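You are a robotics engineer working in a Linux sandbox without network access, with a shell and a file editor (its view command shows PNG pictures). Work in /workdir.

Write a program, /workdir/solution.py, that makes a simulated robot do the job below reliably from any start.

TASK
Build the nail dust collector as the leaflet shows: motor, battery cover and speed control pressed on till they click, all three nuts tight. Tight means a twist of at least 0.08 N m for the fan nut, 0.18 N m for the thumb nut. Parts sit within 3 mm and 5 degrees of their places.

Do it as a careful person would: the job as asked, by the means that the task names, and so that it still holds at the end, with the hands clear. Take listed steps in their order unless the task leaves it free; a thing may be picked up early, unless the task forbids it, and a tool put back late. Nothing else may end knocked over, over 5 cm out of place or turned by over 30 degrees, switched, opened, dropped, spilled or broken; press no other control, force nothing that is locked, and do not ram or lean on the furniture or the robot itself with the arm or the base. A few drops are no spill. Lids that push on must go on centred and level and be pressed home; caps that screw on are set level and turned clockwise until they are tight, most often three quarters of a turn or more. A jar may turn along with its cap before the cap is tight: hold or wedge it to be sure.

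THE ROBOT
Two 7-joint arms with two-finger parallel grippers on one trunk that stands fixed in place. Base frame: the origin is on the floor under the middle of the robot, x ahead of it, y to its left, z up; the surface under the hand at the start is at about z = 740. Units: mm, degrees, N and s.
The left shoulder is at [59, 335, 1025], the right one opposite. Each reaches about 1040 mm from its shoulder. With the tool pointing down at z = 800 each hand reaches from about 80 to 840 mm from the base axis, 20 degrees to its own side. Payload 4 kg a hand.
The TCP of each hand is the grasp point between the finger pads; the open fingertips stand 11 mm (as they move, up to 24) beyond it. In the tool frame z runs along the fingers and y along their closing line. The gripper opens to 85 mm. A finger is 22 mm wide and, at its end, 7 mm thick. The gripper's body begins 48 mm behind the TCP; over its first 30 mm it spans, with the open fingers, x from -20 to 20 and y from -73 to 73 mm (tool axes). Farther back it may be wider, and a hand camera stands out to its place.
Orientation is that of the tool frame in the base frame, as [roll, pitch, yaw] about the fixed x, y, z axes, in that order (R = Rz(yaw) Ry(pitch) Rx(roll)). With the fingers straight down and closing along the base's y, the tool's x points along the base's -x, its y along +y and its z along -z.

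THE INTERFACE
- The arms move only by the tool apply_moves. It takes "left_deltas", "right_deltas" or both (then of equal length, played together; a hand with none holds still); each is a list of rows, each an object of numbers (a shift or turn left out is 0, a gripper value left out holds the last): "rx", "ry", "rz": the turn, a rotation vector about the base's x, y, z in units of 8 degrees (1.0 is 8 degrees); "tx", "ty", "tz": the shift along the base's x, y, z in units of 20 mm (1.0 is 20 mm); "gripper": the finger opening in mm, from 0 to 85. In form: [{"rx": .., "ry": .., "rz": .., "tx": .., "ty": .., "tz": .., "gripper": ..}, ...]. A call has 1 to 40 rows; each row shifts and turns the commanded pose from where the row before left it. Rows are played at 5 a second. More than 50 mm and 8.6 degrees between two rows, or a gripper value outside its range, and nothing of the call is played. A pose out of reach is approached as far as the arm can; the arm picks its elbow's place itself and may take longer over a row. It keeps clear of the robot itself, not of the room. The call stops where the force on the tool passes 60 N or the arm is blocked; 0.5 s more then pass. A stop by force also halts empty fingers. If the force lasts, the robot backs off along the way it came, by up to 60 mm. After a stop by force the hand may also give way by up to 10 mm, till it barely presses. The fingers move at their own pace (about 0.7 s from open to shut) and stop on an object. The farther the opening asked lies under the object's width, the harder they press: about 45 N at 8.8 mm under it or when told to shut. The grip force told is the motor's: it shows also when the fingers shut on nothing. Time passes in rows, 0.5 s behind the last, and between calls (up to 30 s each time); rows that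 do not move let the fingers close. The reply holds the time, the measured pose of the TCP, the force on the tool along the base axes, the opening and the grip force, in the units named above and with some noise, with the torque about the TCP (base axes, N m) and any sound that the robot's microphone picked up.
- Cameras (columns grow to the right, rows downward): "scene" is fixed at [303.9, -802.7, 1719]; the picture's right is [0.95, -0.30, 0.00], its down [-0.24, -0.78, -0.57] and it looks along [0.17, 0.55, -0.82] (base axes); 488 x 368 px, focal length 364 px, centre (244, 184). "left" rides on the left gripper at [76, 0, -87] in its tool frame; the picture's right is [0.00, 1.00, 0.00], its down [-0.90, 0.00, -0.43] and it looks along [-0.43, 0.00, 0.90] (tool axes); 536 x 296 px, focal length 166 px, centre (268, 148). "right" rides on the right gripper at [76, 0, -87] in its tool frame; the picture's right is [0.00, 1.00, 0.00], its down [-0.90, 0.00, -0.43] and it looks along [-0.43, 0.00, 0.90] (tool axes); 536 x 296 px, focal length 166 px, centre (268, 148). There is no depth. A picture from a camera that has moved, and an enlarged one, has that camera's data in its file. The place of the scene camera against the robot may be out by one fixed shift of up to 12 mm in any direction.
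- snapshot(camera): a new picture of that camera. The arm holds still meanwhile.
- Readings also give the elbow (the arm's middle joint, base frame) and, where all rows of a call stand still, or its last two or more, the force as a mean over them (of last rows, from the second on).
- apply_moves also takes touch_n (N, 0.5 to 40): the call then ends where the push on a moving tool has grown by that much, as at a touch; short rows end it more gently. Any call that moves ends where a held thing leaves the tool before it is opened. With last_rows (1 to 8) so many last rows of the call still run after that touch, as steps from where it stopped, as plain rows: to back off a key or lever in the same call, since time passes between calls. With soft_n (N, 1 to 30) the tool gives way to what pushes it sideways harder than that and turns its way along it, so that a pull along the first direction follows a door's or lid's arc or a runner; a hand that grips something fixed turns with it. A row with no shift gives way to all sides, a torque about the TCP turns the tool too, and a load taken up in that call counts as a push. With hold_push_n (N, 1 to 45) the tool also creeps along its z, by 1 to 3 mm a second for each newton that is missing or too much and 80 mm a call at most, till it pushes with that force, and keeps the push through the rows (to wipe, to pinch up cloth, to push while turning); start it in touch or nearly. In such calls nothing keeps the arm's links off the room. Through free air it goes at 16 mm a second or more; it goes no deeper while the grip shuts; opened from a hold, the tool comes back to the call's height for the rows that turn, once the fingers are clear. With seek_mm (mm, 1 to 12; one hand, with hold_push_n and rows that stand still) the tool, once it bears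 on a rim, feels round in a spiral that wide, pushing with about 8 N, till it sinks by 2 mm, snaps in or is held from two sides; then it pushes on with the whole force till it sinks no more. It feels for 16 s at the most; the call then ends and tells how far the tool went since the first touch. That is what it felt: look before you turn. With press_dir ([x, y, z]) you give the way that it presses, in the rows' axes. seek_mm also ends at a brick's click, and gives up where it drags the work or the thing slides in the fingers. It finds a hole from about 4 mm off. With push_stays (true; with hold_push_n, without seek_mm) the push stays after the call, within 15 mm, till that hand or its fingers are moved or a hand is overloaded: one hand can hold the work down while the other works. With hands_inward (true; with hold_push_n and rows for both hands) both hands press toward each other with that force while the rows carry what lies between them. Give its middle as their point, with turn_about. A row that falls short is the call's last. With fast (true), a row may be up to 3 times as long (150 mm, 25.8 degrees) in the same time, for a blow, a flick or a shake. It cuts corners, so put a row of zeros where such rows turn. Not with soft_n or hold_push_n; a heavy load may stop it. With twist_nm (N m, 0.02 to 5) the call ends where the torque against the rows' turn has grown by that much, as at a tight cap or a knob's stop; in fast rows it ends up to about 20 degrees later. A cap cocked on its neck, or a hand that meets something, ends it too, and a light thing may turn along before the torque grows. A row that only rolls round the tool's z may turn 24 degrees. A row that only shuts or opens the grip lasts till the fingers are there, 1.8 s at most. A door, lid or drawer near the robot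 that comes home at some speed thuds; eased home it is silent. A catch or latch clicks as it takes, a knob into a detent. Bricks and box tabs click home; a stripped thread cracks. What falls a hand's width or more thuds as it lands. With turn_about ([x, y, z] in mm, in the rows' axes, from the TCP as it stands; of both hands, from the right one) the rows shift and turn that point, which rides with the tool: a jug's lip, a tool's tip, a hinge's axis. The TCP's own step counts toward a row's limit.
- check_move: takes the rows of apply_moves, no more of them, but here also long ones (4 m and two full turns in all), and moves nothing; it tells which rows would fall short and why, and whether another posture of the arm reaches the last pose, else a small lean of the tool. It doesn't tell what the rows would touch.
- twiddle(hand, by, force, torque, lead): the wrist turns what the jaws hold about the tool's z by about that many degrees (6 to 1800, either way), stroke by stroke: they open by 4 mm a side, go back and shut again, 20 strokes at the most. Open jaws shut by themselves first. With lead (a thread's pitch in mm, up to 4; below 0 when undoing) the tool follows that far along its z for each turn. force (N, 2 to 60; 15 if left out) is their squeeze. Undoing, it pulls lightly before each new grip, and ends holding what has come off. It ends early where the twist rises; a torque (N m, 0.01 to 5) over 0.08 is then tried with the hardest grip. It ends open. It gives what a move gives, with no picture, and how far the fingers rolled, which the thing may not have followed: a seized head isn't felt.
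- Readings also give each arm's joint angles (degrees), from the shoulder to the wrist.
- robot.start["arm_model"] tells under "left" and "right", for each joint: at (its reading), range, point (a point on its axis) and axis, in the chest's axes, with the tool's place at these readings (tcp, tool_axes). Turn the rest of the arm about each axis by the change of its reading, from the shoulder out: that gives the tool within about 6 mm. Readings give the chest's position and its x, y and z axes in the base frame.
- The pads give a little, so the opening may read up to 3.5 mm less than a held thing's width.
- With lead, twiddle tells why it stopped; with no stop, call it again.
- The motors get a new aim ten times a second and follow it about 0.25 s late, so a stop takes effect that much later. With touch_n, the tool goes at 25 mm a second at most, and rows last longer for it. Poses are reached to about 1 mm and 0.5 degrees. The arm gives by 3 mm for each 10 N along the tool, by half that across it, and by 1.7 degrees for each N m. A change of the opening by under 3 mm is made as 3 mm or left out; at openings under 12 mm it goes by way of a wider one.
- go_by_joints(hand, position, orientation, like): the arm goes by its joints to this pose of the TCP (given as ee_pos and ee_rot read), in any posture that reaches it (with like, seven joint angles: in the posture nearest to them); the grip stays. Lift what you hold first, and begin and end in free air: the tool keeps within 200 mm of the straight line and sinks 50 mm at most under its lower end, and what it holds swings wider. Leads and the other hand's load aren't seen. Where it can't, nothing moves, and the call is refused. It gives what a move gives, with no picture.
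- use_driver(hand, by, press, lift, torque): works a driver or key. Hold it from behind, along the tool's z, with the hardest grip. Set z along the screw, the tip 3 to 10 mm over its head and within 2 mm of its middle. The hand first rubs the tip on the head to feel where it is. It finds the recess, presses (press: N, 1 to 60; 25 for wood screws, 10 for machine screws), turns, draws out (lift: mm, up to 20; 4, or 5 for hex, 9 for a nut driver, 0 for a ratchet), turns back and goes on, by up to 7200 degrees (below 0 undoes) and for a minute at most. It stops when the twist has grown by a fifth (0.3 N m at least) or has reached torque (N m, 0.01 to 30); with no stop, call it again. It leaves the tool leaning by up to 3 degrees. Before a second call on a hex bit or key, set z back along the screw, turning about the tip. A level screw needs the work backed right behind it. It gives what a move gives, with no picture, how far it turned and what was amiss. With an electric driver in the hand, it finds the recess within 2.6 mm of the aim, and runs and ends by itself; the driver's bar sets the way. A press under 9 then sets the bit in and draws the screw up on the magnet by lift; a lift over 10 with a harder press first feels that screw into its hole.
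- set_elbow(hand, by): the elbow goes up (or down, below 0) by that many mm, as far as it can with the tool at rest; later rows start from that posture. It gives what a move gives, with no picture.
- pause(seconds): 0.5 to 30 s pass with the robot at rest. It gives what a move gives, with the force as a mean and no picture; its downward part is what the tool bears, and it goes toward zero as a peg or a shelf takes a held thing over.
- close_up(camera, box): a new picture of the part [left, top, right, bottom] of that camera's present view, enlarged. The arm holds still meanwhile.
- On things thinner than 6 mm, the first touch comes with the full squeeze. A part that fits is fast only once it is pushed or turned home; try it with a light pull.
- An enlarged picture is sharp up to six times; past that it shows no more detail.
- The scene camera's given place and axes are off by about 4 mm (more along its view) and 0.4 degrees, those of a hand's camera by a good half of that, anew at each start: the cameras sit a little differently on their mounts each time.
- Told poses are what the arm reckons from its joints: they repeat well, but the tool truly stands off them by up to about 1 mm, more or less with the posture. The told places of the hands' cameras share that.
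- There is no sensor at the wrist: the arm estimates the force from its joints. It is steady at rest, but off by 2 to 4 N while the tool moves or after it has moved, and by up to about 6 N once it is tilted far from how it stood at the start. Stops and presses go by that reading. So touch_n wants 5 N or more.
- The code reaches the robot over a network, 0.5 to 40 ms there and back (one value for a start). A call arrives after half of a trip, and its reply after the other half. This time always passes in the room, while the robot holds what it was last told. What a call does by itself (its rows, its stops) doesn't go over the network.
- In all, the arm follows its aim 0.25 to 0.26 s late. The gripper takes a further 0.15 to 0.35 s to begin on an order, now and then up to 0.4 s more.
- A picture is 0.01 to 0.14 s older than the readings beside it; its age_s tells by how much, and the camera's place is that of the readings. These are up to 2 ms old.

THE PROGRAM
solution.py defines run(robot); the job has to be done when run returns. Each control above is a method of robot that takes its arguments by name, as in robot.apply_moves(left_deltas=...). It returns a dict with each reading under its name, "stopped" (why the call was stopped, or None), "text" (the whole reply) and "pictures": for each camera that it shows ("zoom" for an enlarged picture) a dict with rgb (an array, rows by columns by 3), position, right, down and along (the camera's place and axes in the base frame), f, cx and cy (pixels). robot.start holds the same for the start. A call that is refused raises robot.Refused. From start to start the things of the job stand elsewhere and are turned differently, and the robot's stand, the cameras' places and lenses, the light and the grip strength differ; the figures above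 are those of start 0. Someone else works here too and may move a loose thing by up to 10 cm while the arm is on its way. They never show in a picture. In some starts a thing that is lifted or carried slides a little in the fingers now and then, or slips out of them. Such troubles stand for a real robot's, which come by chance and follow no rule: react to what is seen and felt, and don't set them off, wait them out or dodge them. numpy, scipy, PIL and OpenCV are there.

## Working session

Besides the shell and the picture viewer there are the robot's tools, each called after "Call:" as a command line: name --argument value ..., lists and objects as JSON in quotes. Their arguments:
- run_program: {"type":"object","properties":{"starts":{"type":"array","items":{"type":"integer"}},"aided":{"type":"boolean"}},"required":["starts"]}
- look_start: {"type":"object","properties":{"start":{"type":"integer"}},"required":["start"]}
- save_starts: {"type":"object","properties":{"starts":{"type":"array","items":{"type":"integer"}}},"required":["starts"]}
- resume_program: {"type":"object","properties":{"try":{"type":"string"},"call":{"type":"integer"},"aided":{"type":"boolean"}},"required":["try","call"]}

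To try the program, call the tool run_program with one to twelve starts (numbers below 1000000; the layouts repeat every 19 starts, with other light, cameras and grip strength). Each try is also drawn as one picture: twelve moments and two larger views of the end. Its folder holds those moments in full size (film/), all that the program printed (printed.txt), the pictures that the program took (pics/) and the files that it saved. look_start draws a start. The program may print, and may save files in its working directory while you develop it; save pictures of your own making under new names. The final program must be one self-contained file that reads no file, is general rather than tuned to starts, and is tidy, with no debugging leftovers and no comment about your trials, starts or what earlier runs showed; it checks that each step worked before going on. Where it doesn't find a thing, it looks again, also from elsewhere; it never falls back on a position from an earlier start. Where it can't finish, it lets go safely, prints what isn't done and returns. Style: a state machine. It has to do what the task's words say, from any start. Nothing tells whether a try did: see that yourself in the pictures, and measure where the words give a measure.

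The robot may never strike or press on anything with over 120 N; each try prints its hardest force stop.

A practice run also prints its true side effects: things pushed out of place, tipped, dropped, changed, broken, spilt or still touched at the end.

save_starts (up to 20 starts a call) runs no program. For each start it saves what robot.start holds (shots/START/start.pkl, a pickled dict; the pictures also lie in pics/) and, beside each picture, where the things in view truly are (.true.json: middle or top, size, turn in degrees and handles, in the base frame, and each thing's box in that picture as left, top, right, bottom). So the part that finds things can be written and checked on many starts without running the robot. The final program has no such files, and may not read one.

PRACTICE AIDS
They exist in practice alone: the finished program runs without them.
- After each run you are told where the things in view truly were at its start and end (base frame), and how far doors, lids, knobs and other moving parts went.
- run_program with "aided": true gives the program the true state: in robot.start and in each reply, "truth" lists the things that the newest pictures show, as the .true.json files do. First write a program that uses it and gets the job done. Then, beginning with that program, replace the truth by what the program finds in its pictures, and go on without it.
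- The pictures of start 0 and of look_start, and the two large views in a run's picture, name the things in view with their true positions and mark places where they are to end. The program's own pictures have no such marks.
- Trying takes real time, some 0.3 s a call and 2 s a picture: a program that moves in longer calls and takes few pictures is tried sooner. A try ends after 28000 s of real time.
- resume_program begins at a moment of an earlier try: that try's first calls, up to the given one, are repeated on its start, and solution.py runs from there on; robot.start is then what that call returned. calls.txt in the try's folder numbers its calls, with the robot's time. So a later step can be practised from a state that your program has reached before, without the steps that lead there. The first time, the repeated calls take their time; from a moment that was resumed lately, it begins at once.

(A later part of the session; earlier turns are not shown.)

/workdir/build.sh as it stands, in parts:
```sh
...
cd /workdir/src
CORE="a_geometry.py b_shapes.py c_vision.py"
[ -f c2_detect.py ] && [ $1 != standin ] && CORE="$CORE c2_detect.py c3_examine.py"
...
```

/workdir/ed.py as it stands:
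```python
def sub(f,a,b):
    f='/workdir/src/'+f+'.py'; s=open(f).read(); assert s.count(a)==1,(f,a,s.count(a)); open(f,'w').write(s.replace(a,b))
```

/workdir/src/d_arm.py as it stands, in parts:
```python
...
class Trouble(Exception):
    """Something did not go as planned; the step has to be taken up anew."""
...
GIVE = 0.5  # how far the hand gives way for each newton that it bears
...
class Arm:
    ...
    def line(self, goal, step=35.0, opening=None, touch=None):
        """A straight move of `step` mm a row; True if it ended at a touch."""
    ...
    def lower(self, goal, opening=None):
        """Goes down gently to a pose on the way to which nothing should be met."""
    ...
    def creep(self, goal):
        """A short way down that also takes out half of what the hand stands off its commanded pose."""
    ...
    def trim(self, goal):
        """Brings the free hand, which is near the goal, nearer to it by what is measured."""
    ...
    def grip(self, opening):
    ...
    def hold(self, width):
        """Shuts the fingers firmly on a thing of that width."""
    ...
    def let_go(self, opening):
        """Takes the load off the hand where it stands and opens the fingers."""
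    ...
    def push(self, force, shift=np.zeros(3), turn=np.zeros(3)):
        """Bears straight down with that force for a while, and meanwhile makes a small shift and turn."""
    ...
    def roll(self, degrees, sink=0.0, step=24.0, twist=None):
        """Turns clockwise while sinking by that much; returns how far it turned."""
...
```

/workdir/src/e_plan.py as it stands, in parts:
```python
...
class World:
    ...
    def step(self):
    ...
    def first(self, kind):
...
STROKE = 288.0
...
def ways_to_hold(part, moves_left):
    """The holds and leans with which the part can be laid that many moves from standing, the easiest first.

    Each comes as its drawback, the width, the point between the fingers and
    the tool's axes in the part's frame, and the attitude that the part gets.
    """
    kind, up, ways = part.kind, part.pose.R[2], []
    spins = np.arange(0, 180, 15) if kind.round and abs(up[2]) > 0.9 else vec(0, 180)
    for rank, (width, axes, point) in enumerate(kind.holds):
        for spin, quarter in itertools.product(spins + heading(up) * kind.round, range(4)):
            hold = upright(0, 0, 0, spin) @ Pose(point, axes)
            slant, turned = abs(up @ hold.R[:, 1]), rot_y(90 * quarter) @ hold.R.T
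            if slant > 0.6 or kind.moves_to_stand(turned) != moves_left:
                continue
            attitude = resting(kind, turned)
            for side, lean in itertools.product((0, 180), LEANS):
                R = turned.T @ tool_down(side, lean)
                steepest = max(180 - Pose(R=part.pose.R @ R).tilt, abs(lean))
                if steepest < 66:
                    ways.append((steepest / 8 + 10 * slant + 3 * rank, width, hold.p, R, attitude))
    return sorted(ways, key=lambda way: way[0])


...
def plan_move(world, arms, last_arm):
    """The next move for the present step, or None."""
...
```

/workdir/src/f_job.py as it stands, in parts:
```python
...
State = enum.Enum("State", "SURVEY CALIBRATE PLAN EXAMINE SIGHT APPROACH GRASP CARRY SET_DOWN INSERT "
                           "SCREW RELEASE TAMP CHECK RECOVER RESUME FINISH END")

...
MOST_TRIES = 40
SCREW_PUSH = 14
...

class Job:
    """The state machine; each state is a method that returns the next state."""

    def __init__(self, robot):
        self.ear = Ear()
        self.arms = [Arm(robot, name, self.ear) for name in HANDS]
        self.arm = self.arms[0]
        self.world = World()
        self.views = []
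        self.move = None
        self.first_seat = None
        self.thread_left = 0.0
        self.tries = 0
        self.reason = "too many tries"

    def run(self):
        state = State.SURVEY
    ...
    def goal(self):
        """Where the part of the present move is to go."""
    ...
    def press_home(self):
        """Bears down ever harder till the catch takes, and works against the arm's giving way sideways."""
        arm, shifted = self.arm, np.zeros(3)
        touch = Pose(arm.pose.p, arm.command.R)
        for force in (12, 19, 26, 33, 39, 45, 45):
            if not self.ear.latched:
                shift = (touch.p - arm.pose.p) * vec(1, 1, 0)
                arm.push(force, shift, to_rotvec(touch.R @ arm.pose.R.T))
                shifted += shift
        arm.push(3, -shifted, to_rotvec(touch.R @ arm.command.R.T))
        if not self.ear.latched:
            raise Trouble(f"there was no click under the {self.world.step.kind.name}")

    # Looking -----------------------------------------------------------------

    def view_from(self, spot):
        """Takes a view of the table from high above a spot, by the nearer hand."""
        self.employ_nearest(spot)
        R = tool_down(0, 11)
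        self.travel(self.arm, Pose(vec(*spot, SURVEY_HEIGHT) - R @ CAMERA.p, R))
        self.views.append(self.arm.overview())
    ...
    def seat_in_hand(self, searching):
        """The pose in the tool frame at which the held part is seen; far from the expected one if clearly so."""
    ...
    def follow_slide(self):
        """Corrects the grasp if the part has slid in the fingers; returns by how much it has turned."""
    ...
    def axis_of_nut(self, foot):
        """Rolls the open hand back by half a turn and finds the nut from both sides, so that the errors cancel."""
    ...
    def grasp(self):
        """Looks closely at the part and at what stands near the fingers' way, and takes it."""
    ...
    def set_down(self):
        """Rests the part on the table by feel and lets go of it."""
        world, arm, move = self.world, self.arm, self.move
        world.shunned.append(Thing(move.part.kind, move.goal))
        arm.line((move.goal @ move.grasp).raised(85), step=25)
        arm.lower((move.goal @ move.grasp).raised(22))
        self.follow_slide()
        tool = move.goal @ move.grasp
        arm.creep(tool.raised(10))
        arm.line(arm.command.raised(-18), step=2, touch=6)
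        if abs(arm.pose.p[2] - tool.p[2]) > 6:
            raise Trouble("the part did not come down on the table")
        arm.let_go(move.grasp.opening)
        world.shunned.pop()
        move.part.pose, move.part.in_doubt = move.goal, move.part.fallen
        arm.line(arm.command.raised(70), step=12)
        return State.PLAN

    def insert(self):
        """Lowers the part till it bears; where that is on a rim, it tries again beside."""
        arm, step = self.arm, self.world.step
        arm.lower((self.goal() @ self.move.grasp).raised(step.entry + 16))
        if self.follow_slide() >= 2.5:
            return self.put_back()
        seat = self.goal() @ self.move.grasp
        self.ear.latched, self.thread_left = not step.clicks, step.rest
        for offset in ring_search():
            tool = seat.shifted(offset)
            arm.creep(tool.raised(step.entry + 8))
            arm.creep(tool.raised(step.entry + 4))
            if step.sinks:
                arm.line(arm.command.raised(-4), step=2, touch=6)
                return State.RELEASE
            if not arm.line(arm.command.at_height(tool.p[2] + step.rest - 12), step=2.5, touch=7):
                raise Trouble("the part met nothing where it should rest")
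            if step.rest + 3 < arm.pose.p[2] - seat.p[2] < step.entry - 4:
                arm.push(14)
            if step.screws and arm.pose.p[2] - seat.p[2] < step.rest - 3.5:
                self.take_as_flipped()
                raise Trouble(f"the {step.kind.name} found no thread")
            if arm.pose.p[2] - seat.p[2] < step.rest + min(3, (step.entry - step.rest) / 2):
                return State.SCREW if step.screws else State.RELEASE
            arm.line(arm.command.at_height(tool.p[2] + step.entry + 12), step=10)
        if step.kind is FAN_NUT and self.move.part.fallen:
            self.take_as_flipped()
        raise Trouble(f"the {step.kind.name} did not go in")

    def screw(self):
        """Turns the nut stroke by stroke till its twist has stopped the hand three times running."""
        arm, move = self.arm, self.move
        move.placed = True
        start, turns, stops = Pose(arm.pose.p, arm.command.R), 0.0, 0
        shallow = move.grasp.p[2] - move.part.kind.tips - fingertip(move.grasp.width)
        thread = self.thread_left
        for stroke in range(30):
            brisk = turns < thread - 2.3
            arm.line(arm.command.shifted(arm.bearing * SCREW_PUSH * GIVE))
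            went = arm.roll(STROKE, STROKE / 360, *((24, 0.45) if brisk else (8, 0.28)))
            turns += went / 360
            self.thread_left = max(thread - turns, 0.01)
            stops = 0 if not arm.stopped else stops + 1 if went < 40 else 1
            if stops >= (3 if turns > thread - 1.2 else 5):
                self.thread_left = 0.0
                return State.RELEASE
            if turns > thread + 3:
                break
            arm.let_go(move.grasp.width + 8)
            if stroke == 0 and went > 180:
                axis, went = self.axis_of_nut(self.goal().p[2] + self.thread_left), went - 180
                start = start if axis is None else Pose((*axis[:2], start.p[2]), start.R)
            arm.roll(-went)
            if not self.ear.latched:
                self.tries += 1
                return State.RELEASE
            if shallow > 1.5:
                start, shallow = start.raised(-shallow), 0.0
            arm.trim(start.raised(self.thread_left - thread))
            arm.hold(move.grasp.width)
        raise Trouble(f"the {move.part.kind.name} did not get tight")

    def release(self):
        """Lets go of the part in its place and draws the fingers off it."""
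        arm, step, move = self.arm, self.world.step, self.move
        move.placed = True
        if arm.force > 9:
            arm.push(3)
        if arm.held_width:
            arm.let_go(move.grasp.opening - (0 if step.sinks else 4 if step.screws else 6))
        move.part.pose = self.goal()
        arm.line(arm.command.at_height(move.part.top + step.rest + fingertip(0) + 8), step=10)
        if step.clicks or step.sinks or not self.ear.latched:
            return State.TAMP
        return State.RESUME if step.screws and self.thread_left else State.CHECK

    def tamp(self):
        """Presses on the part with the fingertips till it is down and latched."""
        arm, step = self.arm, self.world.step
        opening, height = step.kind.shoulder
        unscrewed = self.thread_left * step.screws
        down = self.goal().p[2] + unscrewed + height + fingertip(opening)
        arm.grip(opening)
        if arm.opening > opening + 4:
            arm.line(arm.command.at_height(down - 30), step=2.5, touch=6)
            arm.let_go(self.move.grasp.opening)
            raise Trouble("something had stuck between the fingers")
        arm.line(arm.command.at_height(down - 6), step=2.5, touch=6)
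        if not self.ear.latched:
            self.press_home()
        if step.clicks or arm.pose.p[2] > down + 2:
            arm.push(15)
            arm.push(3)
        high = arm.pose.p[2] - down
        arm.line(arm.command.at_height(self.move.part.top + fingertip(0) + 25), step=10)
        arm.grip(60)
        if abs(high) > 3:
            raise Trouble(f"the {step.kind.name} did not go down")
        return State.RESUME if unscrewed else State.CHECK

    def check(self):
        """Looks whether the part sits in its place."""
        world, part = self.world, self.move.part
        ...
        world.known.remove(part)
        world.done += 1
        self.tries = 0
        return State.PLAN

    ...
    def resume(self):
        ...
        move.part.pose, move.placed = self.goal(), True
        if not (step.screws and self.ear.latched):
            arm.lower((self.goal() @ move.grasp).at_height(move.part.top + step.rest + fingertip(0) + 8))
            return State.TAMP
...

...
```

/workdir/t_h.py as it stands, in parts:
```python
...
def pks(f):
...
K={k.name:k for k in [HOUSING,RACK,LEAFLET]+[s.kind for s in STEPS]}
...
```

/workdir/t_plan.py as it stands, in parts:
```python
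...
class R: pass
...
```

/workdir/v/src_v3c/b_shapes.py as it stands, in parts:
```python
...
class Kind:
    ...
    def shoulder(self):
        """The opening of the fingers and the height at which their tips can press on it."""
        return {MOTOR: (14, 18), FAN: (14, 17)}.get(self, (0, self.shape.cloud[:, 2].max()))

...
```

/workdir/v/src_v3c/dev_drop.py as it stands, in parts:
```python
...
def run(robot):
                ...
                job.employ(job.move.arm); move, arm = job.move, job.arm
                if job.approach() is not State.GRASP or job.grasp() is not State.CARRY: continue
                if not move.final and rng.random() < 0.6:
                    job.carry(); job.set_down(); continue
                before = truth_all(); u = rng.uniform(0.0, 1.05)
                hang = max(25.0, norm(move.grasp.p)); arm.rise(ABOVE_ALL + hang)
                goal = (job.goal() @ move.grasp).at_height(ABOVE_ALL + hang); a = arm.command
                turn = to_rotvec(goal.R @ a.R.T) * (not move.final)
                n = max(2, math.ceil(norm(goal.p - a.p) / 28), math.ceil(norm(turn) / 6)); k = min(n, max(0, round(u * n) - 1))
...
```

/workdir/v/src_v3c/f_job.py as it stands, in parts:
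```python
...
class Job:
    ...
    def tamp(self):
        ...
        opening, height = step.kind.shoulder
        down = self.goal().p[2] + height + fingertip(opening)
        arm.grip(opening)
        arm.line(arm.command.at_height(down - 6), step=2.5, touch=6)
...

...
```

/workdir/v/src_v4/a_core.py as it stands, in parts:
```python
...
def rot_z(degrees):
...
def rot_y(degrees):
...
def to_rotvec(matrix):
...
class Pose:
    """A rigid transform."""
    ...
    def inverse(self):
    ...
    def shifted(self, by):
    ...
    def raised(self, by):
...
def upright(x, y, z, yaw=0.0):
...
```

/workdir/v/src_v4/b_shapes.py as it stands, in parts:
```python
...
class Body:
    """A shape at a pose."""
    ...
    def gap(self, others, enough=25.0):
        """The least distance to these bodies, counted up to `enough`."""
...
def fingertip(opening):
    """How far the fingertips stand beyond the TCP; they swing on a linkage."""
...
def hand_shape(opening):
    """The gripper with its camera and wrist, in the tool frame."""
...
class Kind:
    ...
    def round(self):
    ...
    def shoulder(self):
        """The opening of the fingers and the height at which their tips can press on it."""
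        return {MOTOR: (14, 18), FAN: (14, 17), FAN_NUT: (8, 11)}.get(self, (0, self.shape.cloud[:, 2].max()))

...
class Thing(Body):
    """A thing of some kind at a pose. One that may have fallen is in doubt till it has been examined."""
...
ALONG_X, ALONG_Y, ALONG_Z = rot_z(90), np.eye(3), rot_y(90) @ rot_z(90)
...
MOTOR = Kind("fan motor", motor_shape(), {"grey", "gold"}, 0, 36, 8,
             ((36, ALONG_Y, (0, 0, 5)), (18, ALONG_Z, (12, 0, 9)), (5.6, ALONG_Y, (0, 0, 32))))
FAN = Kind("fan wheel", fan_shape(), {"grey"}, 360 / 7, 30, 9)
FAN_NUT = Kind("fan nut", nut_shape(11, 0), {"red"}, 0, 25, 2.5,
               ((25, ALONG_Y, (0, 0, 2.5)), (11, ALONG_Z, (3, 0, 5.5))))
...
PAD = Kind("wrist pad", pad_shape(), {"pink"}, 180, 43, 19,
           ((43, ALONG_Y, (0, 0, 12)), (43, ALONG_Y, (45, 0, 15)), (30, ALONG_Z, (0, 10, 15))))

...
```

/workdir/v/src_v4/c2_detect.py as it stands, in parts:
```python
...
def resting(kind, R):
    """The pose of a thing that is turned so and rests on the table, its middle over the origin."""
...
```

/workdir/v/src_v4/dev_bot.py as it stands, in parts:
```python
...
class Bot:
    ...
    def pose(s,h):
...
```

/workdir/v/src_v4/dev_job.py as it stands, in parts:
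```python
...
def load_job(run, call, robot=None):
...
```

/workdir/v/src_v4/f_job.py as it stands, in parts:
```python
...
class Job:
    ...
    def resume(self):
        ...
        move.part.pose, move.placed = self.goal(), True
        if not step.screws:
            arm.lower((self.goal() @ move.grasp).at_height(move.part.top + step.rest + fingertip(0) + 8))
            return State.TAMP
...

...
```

```bash
cd /workdir && cp -r src v/src_v5
cat > /tmp/e.py <<'EOF'
from ed import sub
sub('f_job', '''"SCREW RELEASE TAMP CHECK RECOVER RESUME FINISH END")''', '''"SCREW RELEASE TAMP RETAKE CHECK RECOVER RESUME FINISH END")''')
sub('f_job', '''class Job:
''', '''def nudge(attempt):
    """A small level offset, another one for each attempt."""
    return rot_z(137 * attempt)[:, 0] * 0.5 * bool(attempt)


class Job:
''')
sub('f_job', '''        self.thread_left = 0.0
        self.tries = 0
        self.reason''', '''        self.thread_left = 0.0
        self.came_down_at = 0.0
        self.presses = 0
        self.tries = 0
        self.reason''')
sub('f_job', '''        arm.push(3, -shifted, to_rotvec(touch.R @ arm.command.R.T))
        if not self.ear.latched:
            raise Trouble(f"there was no click under the {self.world.step.kind.name}")
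''', '''        arm.push(3, -shifted, to_rotvec(touch.R @ arm.command.R.T))
        self.presses = 0 if self.ear.latched else self.presses + 1

    def relatch(self):
        """Lifts the motor by its nut, which sets its catch again, and presses it home."""
        arm = self.arm
        print("the fan motor has come loose")
        arm.line(arm.command.raised(5), step=2)
        arm.line(arm.command.raised(-12), step=2, touch=6)
        self.press_home()
''')
sub('f_job', '''        """Rests the part on the table by feel and lets go of it."""
        world, arm, move = self.world, self.arm, self.move
        world.shunned.append(Thing(move.part.kind, move.goal))
        arm.line((move.goal @ move.grasp).raised(85), step=25)
        arm.lower((move.goal @ move.grasp).raised(22))
        self.follow_slide()
        tool = move.goal @ move.grasp
        arm.creep(tool.raised(10))
        arm.line(arm.command.raised(-18), step=2, touch=6)
        if abs(arm.pose.p[2] - tool.p[2]) > 6:
            raise Trouble("the part did not come down on the table")
        arm.let_go(move.grasp.opening)
        world.shunned.pop()
        move.part.pose, move.part.in_doubt = move.goal, move.part.fallen
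''', '''        """Rests the part on the table by feel and lets go of it.

        Where it bears too high or too low, and did so on the last spot too, it has slid in the fingers.
        """
        world, arm, move = self.world, self.arm, self.move
        world.shunned.append(Thing(move.part.kind, move.goal))
        arm.line((move.goal @ move.grasp).raised(85), step=25)
        touched = arm.line((move.goal @ move.grasp).raised(22), step=5, touch=10)
        if not touched:
            self.follow_slide()
            touched = arm.line((move.goal @ move.grasp).raised(-30), step=2, touch=6)
        before, self.came_down_at = self.came_down_at, arm.pose.p[2] - (move.goal @ move.grasp).p[2]
        slid = abs(self.came_down_at) > 6
        if not touched or slid and abs(self.came_down_at - before) > 5:
            raise Trouble("the part did not come down on the table")
        arm.let_go(move.grasp.opening)
        world.shunned.pop()
        move.part.fallen |= slid
        move.part.pose, move.part.in_doubt, self.came_down_at = move.goal, move.part.fallen, 0.0
''')
sub('f_job', '''        seat = self.goal() @ self.move.grasp
        self.ear.latched, self.thread_left = not step.clicks, step.rest
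''', '''        seat = (self.goal() @ self.move.grasp).shifted(nudge(self.presses))
        self.ear.latched &= not step.clicks
        self.thread_left = step.rest
''')
sub('f_job', '''        for stroke in range(30):
            brisk = turns < thread - 2.3
            arm.line(arm.command.shifted(arm.bearing * SCREW_PUSH * GIVE))
            went = arm.roll(STROKE, STROKE / 360, *((24, 0.45) if brisk else (8, 0.28)))
            turns += went / 360
            self.thread_left = max(thread - turns, 0.01)
            stops = 0 if not arm.stopped else stops + 1 if went < 40 else 1
            if stops >= (3 if turns > thread - 1.2 else 5):
                self.thread_left = 0.0
                return State.RELEASE
            if turns > thread + 3:
                break
            arm.let_go(move.grasp.width + 8)
            if stroke == 0 and went > 180:
                axis, went = self.axis_of_nut(self.goal().p[2] + self.thread_left), went - 180
                start = start if axis is None else Pose((*axis[:2], start.p[2]), start.R)
            arm.roll(-went)
            if not self.ear.latched:
                self.tries += 1
                return State.RELEASE
            if shallow > 1.5:
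                start, shallow = start.raised(-shallow), 0.0
            arm.trim(start.raised(self.thread_left - thread))
            arm.hold(move.grasp.width)
''', '''        for stroke in range(40):
            if stroke and not self.ear.latched and move.part.kind is FAN_NUT:
                self.relatch()
                went = stops = 0
            else:
                arm.line(arm.command.shifted(arm.bearing * SCREW_PUSH * GIVE))
                went = arm.roll(STROKE, STROKE / 360, *((12, 0.45) if turns < thread - 2.3 else (8, 0.28)))
                stops = 0 if not arm.stopped else stops + 1 if went < 40 else 1
            turns += went / 360
            self.thread_left = max(thread - turns, 0.01)
            arm.let_go(move.grasp.width + 8)
            if stops >= (3 if turns > thread - 1.2 else 5) and (self.ear.latched or move.part.kind is not FAN_NUT):
                return State.RELEASE
            if turns > thread + 3:
                break
            if stroke == 0 and went > 180:
                axis, went = self.axis_of_nut(self.goal().p[2] + self.thread_left), went - 180
                start = start if axis is None else Pose((*axis[:2], start.p[2]), start.R)
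            if went:
                arm.roll(-went)
            if shallow > 1.5:
                start, shallow = start.raised(-shallow), 0.0
            arm.trim(start.raised(self.thread_left - thread).shifted(nudge(self.presses)))
            arm.hold(move.grasp.width)
''')
sub('f_job', '''        if arm.force > 9:
            arm.push(3)
        if arm.held_width:
            arm.let_go(move.grasp.opening - (0 if step.sinks else 4 if step.screws else 6))
''', '''        if arm.held_width:
            if arm.force > 9:
                arm.push(3)
            arm.let_go(move.grasp.opening - (0 if step.sinks else 6))
''')
sub('f_job', '''        if step.clicks or step.sinks or not self.ear.latched:
            return State.TAMP
        return State.RESUME if step.screws and self.thread_left else State.CHECK
''', '''        return State.TAMP if step.clicks or step.sinks else State.CHECK
''')
sub('f_job', '''        unscrewed = self.thread_left * step.screws
        down = self.goal().p[2] + unscrewed + height + fingertip(opening)
''', '''        down = self.goal().p[2] + height + fingertip(opening)
''')
sub('f_job', '''        if not self.ear.latched:
            self.press_home()
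        if step.clicks or arm.pose.p[2] > down + 2:
''', '''        if step.clicks:
            self.press_home()
        if step.clicks and self.ear.latched or arm.pose.p[2] > down + 2:
''')
sub('f_job', '''        if abs(high) > 3:
            raise Trouble(f"the {step.kind.name} did not go down")
        return State.RESUME if unscrewed else State.CHECK
''', '''        if step.clicks and not self.ear.latched:
            if abs(high) < 3 and self.tries < MOST_TRIES:
                return State.RETAKE
            raise Trouble(f"there was no click under the {step.kind.name}")
        if abs(high) > 3:
            raise Trouble(f"the {step.kind.name} did not go down")
        return State.CHECK

    def retake(self):
        """Lifts a part that went down without a click, to put it in anew."""
        arm, move = self.arm, self.move
        print(f"there was no click under the {move.part.kind.name}")
        self.tries += 1
        arm.grip(move.grasp.opening - 6)
        arm.lower(self.goal() @ move.grasp)
        arm.hold(move.grasp.width)
        self.first_seat = self.seat_in_hand(False)
        if arm.line(arm.command.raised(self.world.step.entry + 20), step=3, touch=6):
            raise Trouble(f"the {move.part.kind.name} was stuck")
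        move.placed = False
        return State.INSERT
''')
sub('f_job', '''        if not (step.screws and self.ear.latched):
''', '''        if not step.screws:
''')
sub('f_job', '''        world.done += 1
        self.tries = 0
''', '''        world.done += 1
        self.tries = self.presses = 0
''')
sub('b_shapes', '''{MOTOR: (14, 18), FAN: (14, 17), FAN_NUT: (8, 11)}''', '''{MOTOR: (14, 18), FAN: (14, 17)}''')
sub('b_shapes', '''(43, ALONG_Y, (45, 0, 15))''', '''(43, ALONG_Y, (54, 0, 10))''')
sub('e_plan', '''    the tool's axes in the part's frame, and the attitude that the part gets.
    """''', '''    the tool's axes in the part's frame, and the attitude that the part gets.
    The pad does not stand on its end: held at the top, it is left leaning toward its base.
    """''')
sub('e_plan', '''                continue
            attitude = resting(kind, turned)
''', '''                continue
            if kind is PAD and abs(turned[2, 0]) > 0.7:
                if turned[2] @ hold.p < 40:
                    continue
                turned = turned @ rot_y(22 * np.sign(turned[2, 0]))
            attitude = resting(kind, turned)
''')
EOF
python3 /tmp/e.py; cat t_36.py | head -40; cat src/dev_drop.py; cat src/dev_job.py
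```

```text
from t_plan import *
def pks(f):
    o=[]
    with open(f,'rb') as h:
        while True:
            try:o.append(pickle.load(h))
            except EOFError: return o
K={k.name:k for k in [HOUSING,RACK,LEAFLET]+[s.kind for s in STEPS]}
ex=pks('runs/029_start36/exam.pks')[4]
S,L=loads('029_start36')
others=[Thing(K[n],Pose(p,R)) for n,p,R in ex['others']]
nut=make_out([S[i]['v'] for i in ex['views']],Thing(K[ex['kind']],Pose(*ex['guess'])),others)
print(nut.pose.p,nut.pose.R)
w=World(); w.known=others[:-2]+[nut]; w.done=2; w.calibrated=True
w.area=ConvexHull(np.vstack([t.cloud[:,:2] for t in w.known if t.kind is not LEAFLET]))
for t in w.known: print(t.kind.name,t.pose.p,'gap %.0f'%nut.gap([t],200) if t is not nut else '')
r=R(); r.start=pickle.load(open('shots/17/start.pkl','rb')); arms=[Arm(r,h,Ear()) for h in HANDS]
pickle.dump(([(t.kind.name,t.pose.p,t.pose.R) for t in w.known]),open('v/w36.pkl','wb'))
for arm in arms:
    for ml in range(3):
        t0=time.time(); ways=ways_to_hold(nut,ml); g=possible_grasps(arm,nut,w.things(but=nut),ml)
        print(arm.name,ml,len(ways),len(g),'%.1f'%(time.time()-t0),[(round(s,1),gr.width,round(180-(nut.pose@gr).tilt),round(180-(a@gr).tilt)) for s,gr,a in g[:4]])
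arm=arms[0]; things=w.things(but=nut)
g=possible_grasps(arm,nut,things,1)
start=nut.pose
def onward(pose):
    nut.pose=pose
    sc=[len(possible_grasps(o,nut,things,0)) for o in arms]
    print('onward',pose.p,pose.R[2],sc,len(ways_to_hold(nut,0)), 'bottom %.2f'%nut.bottom)
    nut.pose=start
    return None
plan_set_down(w,arm,nut,g,onward)
t0=time.time(); m=plan_move(w,arms,None); print(m and (m.arm.name,m.part.kind.name,m.goal.p,m.goal.tilt,m.grasp.p),time.time()-t0)


# ---- dev: deliberate drops in the real job ----
import random
_rng = random.Random(int((os.getcwd().split('start') + ['0'])[1] or 0) + 1000)
_carry = Job.carry
_dropped = set()
def _dropping_carry(self):
    move, arm, world = self.move, self.arm, self.world
    flat = move.part.kind in (FAN, GRILLE)
    if world.done in _dropped or world.done not in DEV.get('drop_steps', range(14)): return _carry(self)
    _dropped.add(world.done)
    if _rng.random() > DEV.get('p', 0.55) * (0.4 if flat else 1): return _carry(self)
    height = self.safe_height(arm.command); arm.rise(height)
    a = arm.command; u = _rng.uniform(0, 0.3)
    goal = Pose(a.p + (self.goal().p - a.p) * vec(u, u, 0), a.R)
    lean = 0 if flat else _rng.choice([0, 40, 60, 75, 75])
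    for lean in (lean, lean * .6, 0):
        tilted = Pose(goal.p + UP * 10, goal.R @ rot_y(lean))
        if room_for(arm, tilted, 85, world.things(but=move.part)) > 10: break
    try: arm.line(tilted, step=25)
    except Refusal: pass
    log('DROP', move.part.kind.name, 'lean', lean, 'at', arm.pose.p)
    arm.held_width = None; arm.grip(move.grasp.width + 8)
    raise Slipped('dropped on purpose')
Job.carry = _dropping_carry


# ---- dev: logging of the job ----
import traceback, os
_fit, _calibrate = fit, calibrate
def _truth_near(view, kind, pose):
    c = [t for t in getattr(view, 'truth', []) if NAMES.get(t['name']) is kind]
    mid = pose(kind.shape.cloud.max(0) / 2 + kind.shape.cloud.min(0) / 2)
    return min(c, key=lambda t: norm(vec(*t['centre']) - mid), default=None), mid
def fit(views, body, others, play, frame=None):
    f = _fit(views, body, others, play, frame)
    if DEV.get('quiet'): return f
    kind = getattr(body, 'kind', None); ref = frame or body.frame
    d = ref.inverse() @ f.pose @ body.pose.inverse() @ ref
    t, mid = _truth_near(views[0], kind, f.pose) if kind else (None, None)
    log('  FIT', 'inhand' if frame else '', kind.name if kind else '?', 'v%d' % views[0].n, 'sup %.2f seen %.2f' % (f.support, f.seen), 'd', d.p.round(2).tolist(), to_rotvec(d.R).round(1).tolist(), 'at', f.pose.p, 'yaw %.1f' % f.pose.yaw,
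        ('| truth-fit %s tilt %s yaw %s z %s' % ((vec(*t['centre']) - mid).round(1).tolist(), t['tilt'], t['yaw'], t['foot_top_z'])) if t else '')
    with open('fits.pks', 'ab') as o:
        pickle.dump(dict(n=views[0].n, kind=kind.name, pose=(body.pose.p, body.pose.R), play=play, frame=None if frame is None else (frame.p, frame.R), out=(f.pose.p, f.pose.R), support=f.support, seen=f.seen, tag=DEV['tag'],
                         others=[(x.kind.name, x.pose.p, x.pose.R) for x in others]), o)
    return f
def calibrate(views, housing, others):
    DEV['quiet'] = True; f = _calibrate(views, housing, others); DEV['quiet'] = False
    d = CAMERA.inverse() @ views[0].lens.mount
    log('  CALIB sup %.2f' % f.support, f.pose.p, 'yaw %.2f' % f.pose.yaw, 'mount', d.p.round(2).tolist(), to_rotvec(d.R).round(2).tolist()); return f
_make_out = make_out
def make_out(views, guess, others):
    DEV['quiet'] = True; t0 = _time.process_time(); f = _make_out(views, guess, others); DEV['quiet'] = False
    with open('exam.pks', 'ab') as o:
        pickle.dump(dict(views=[v.n for v in views], kind=guess.kind.name, guess=(guess.pose.p, guess.pose.R), others=[(x.kind.name, x.pose.p, x.pose.R) for x in others]), o)
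    c = [_truth_near(v, guess.kind, (f or guess).pose) for v in views]; c = [a for a, m in c if a]
    t = min(c, key=lambda t: norm(vec(*t['centre']) - (f or guess).middle), default=None)
    log('  MADE', guess.kind.name, ['v%d' % v.n for v in views], 'guess', guess.middle, 't%.0f' % guess.pose.tilt, '->', ('%s t%.0f' % (f.middle, f.pose.tilt)) if f else None,
        ('| truth e%.1f t%d z%s' % (norm(vec(*t['centre']) - (f or guess).middle), t['tilt'], t['foot_top_z'])) if t else '| no truth', 'cpu %.0f' % (_time.process_time() - t0)); return f
_suspect = suspect
def suspect(views, kind, others, area):
    f = _suspect(views, kind, others, area); log('  SUSPECT', kind.name, f and f.middle); return f
_axis = Job.axis_of_nut
def _logged_axis(self, foot):
    a = _axis(self, foot); log('  AXIS', a is not None and (a - self.goal().p).round(2).tolist()); return a
Job.axis_of_nut = _logged_axis
_KINDS = {k.name: k for k in [HOUSING, RACK, LEAFLET] + [s.kind for s in STEPS]}
class _Dump(pickle.Pickler):
    def persistent_id(self, o):
        if isinstance(o, Kind): return 'k' + o.name
        if isinstance(o, Shape): return 's' + next(n for n, k in _KINDS.items() if k.shape is o)
        if isinstance(o, Proxy): return 'robot'
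        if isinstance(o, View): return 'view'
    def reducer_override(self, o):
        if isinstance(o, type) and o.__name__ in globals() and globals()[o.__name__] is o and o.__module__ == Job.__module__: return (eval, ('__import__("builtins")._DEVG["%s"]' % o.__name__,))
        return NotImplemented
def load_job(run, call, robot=None):
    import builtins; builtins._DEVG = globals()
    class Load(pickle.Unpickler):
        def persistent_load(self, i): return robot if i == 'robot' else None if i == 'view' else _KINDS[i[1:]] if i[0] == 'k' else _KINDS[i[1:]].shape
    found = None
    with open('/workdir/runs/%s/jobs.pks' % run, 'rb') as f:
        while True:
            try: n, name, blob = pickle.load(f)
            except EOFError: break
            if n == call and (found is None or not DEV.get('first')): found = name, blob
    import io; job = Load(io.BytesIO(found[1])).load(); job.views = []
    return job, found[0]
def _save_job(job, name):
    import io; b = io.BytesIO(); _Dump(b).dump(job)
    with open('jobs.pks', 'ab') as f: pickle.dump((DEV['calls'], name, b.getvalue()), f)
def _wrap_state(name):
    fn = getattr(Job, name)
    def state(self):
        DEV['tag'] = '%s %d' % (name, self.world.done); DEV['job'] = self
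        _save_job(self, name)
        log('==', name.upper(), '@%d' % DEV['calls'], self.world.done, STEPS[self.world.done].kind.name if self.world.done < len(STEPS) else '')
        if DEV['clock'] > DEV.get('limit', 3000) and name != 'finish': self.reason = 'dev time limit'; return State.FINISH
        if self.world.done >= DEV.get('stop_after', 99) and name == 'plan': return State.FINISH
        t0 = _time.process_time()
        try: out = fn(self)
        except Trouble as e:
            log('!! TROUBLE', type(e).__name__, e); raise
        if name == 'plan' and self.move:
            m = self.move; log('  MOVE', m.arm.name, m.part.kind.name, 'final' if m.final else 'to %s' % m.goal.p, 'from', m.part.pose.p, 'lean %.0f > %.0f' % (180 - (m.part.pose @ m.grasp).tilt, 180 - (m.goal @ m.grasp).tilt), 'w', m.grasp.width, 'tilt %.0f > %.0f' % (m.part.pose.tilt, m.goal.tilt), 'cpu %.1f' % (_time.process_time() - t0))
        return out
    setattr(Job, name, state)
for _s in State:
    if _s is not State.END: _wrap_state(_s.name.lower())
def _logged(name):
    fn = getattr(World, name)
    def logged(self, views, arg=None):
        before = list(self.known); t0 = _time.process_time(); DEV['quiet'] = True
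        V = views if isinstance(views, list) else [views]; lack = self.lacking()
        if name == 'review' or lack:
            with open('stock.pks', 'ab') as o:
                pickle.dump(dict(what=name, views=[v.n for v in V], done=self.done, known=[(x.kind.name, x.pose.p, x.pose.R) for x in self.known], arg=self.known.index(arg) if isinstance(arg, Thing) else arg, tag=DEV['tag']), o)
        fn(self, views, arg); DEV['quiet'] = False
        def told(t):
            tr, mid = None, None
            c = [_truth_near(v, t.kind, t.pose) for v in V]; c = [(norm((vec(*a['centre']) - m)[:2]), a['tilt']) for a, m in c if a]
            return '%s(%.0f,%.0f,t%.0f|%s)' % (t.kind.name, *t.pose.p[:2], t.pose.tilt, 'e%.0f t%d' % min(c) if c else '-')
        gone, new = [told(t) for t in before if t not in self.known], [told(t) for t in self.known if t not in before]
        if name == 'review' or lack:
            log('  ' + name.upper(), '' if name == 'review' else arg, ['v%d' % v.n for v in V], *(['GONE'] + gone if gone else []), *(['NEW'] + new if new else []), *(['LACK'] + [k.name for k in self.lacking()] if self.lacking() else []), 'cpu %.1f' % (_time.process_time() - t0))
    setattr(World, name, logged)
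_logged('review'); _logged('discover')
_has_slid = Job.follow_slide
def _logged_slid(self):
    first = self.first_seat; seats = []; fn = self.seat_in_hand
    self.seat_in_hand = lambda x: seats.append(fn(x)) or seats[-1]
    try: out = _has_slid(self)
    finally: del self.seat_in_hand
    d = seats[0] @ first.inverse()
    log('  SLIDE', self.move.part.kind.name, 'True' if out >= 2.5 or abs(d.p[2]) > 2 else 'False', d.p.round(2).tolist(), to_rotvec(d.R).round(1).tolist()); return out
Job.follow_slide = _logged_slid
def run(robot):
    if 'resume' in DEV:
        job, name = load_job(*DEV['resume'], Proxy(robot)); DEV['calls'] = DEV['resume'][1]
        job.survey = lambda: (job.__dict__.pop('survey'), State[name.upper()])[1]
    else: job = Job(Proxy(robot))
    try: job.run()
    except Exception:
        log(traceback.format_exc()); print(traceback.format_exc()[-600:])
    log('END', job.world.done)
```

```bash
cd /workdir && ./build.sh dev >/dev/null; cat t_plan.py | head -20; cat > t_43.py <<'EOF'
from t_plan import *
from t_h import pks, K
ex=pks('runs/030_start43/exam.pks')[-1]
others=[Thing(K[n],Pose(p,R)) for n,p,R in ex['others']]
import builtins
job,_=load_job('030_start43',1144)
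w=job.world; pad=w.first(PAD); arms=job.arms
for xy,yaw in ((None,None),((450,-100),0),((450,200),60),((700,-500),100),((800,100),30),((620,-300),140)):
    if xy: pad.pose=upright(*xy,0,yaw)@resting(PAD,rot_y(180))
    t0=time.time(); m=plan_move(w,arms,arms[0])
    if m is None: print(xy,None); continue
    print(xy,m.arm.name,m.goal.p,'tilt %.0f'%m.goal.tilt,'grasp',m.grasp.p,'lean %.0f > %.0f'%(180-(pad.pose@m.grasp).tilt,180-(m.goal@m.grasp).tilt),'%.1f'%(time.time()-t0))
    # fall clearance
    hand=Body(hand_shape(m.grasp.opening),m.goal@m.grasp); e=np.sign(m.goal.R[2,0]); piv=Pose((-75*e,0,0))
    print('   gaps',[round(hand.gap([Body(PAD.shape,m.goal@piv@Pose(R=rot_y(a*e))@piv.inverse())]),1) for a in (0,10,20,30,45,68)])
EOF
python3 t_43.py 2>&1 | tail -20
```

```text
from dv import *
for _f in ('d_arm','e_plan'): exec(compile(open(f'/workdir/src/{_f}.py').read(),_f,'exec'))
class R: pass
def truths(k):
    TT={}
    for c in ('scene','right','left'):
        for t in json.load(open(f'/workdir/shots/{k}/pics/000_{c}.true.json'))['things']: TT[(t['name'],tuple(t['centre']))]=t
    return [t for t in TT.values() if t['name'] in NAMES]
EXTRA={5:[],11:[],13:[],17:[]}
def world_of(k):
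    w=World()
    for t in truths(k):
        th=Thing(NAMES[t['name']],true_pose(t))
        w.known.append(th)
    w.area=ConvexHull(np.vstack([t.cloud[:,:2] for t in w.things()]))
    w.calibrated=True; w.known.append(Thing(LEAFLET,upright(*(w.housing.pose.p+vec(198,-25,0)))))
    return w
if __name__=='__main__':
  for k in map(int,sys.argv[1:]):
    r=R(); r.start=pickle.load(open(f'shots/{k}/start.pkl','rb')); arms=[Arm(r,h,Ear()) for h in HANDS]
Traceback (most recent call last):
  File "/workdir/t_43.py", line 6, in <module>
    job,_=load_job('030_start43',1144)
          ^^^^^^^^
NameError: name 'load_job' is not defined
```

```bash
cd /workdir && sed -i '1,4d' t_43.py && sed -i '1i import time\nfrom solution import *' t_43.py && python3 t_43.py 2>&1 | tail -20
```

```text
None right [ 568.3 -384.2  809.5] tilt 68 grasp [63.3 -0.   1.3] lean 47 > 65 1.6
   gaps [5.5, 5.5, 5.5, 16.0, 25.0, 25.0]
(450, -100) right [581.2  94.8 809.5] tilt 68 grasp [63.3 -0.   1.3] lean 47 > 65 1.1
   gaps [5.5, 5.5, 5.5, 16.0, 25.0, 25.0]
(450, 200) left [543.3 115.8 809.5] tilt 68 grasp [-63.3   0.    1.3] lean 47 > 65 2.3
   gaps [5.5, 5.5, 5.5, 16.0, 25.0, 25.0]
(700, -500) right [ 687.2 -569.7  771. ] tilt 180 grasp [-0.   0.   7.8] lean 0 > 0 1.2
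   gaps [5.5, 5.5, 5.2, -12.7, -16.3, -39.5]
(800, 100) left [687.2 130.3 771. ] tilt 180 grasp [ 3.5  0.  -0.2] lean 16 > 16 1.9
   gaps [5.5, 5.5, 5.5, 5.5, -12.9, -21.5]
(620, -300) None
```

```bash
cd /workdir && ./build.sh final && python3 t_lint.py; nproc
```

```text
2225 solution.py
undefined []
unused ['survey', 'examine', 'approach', 'carry', 'set_down', 'insert', 'screw', 'release', 'tamp', 'retake', 'check', 'recover', 'resume', 'finish']
long []
2
```

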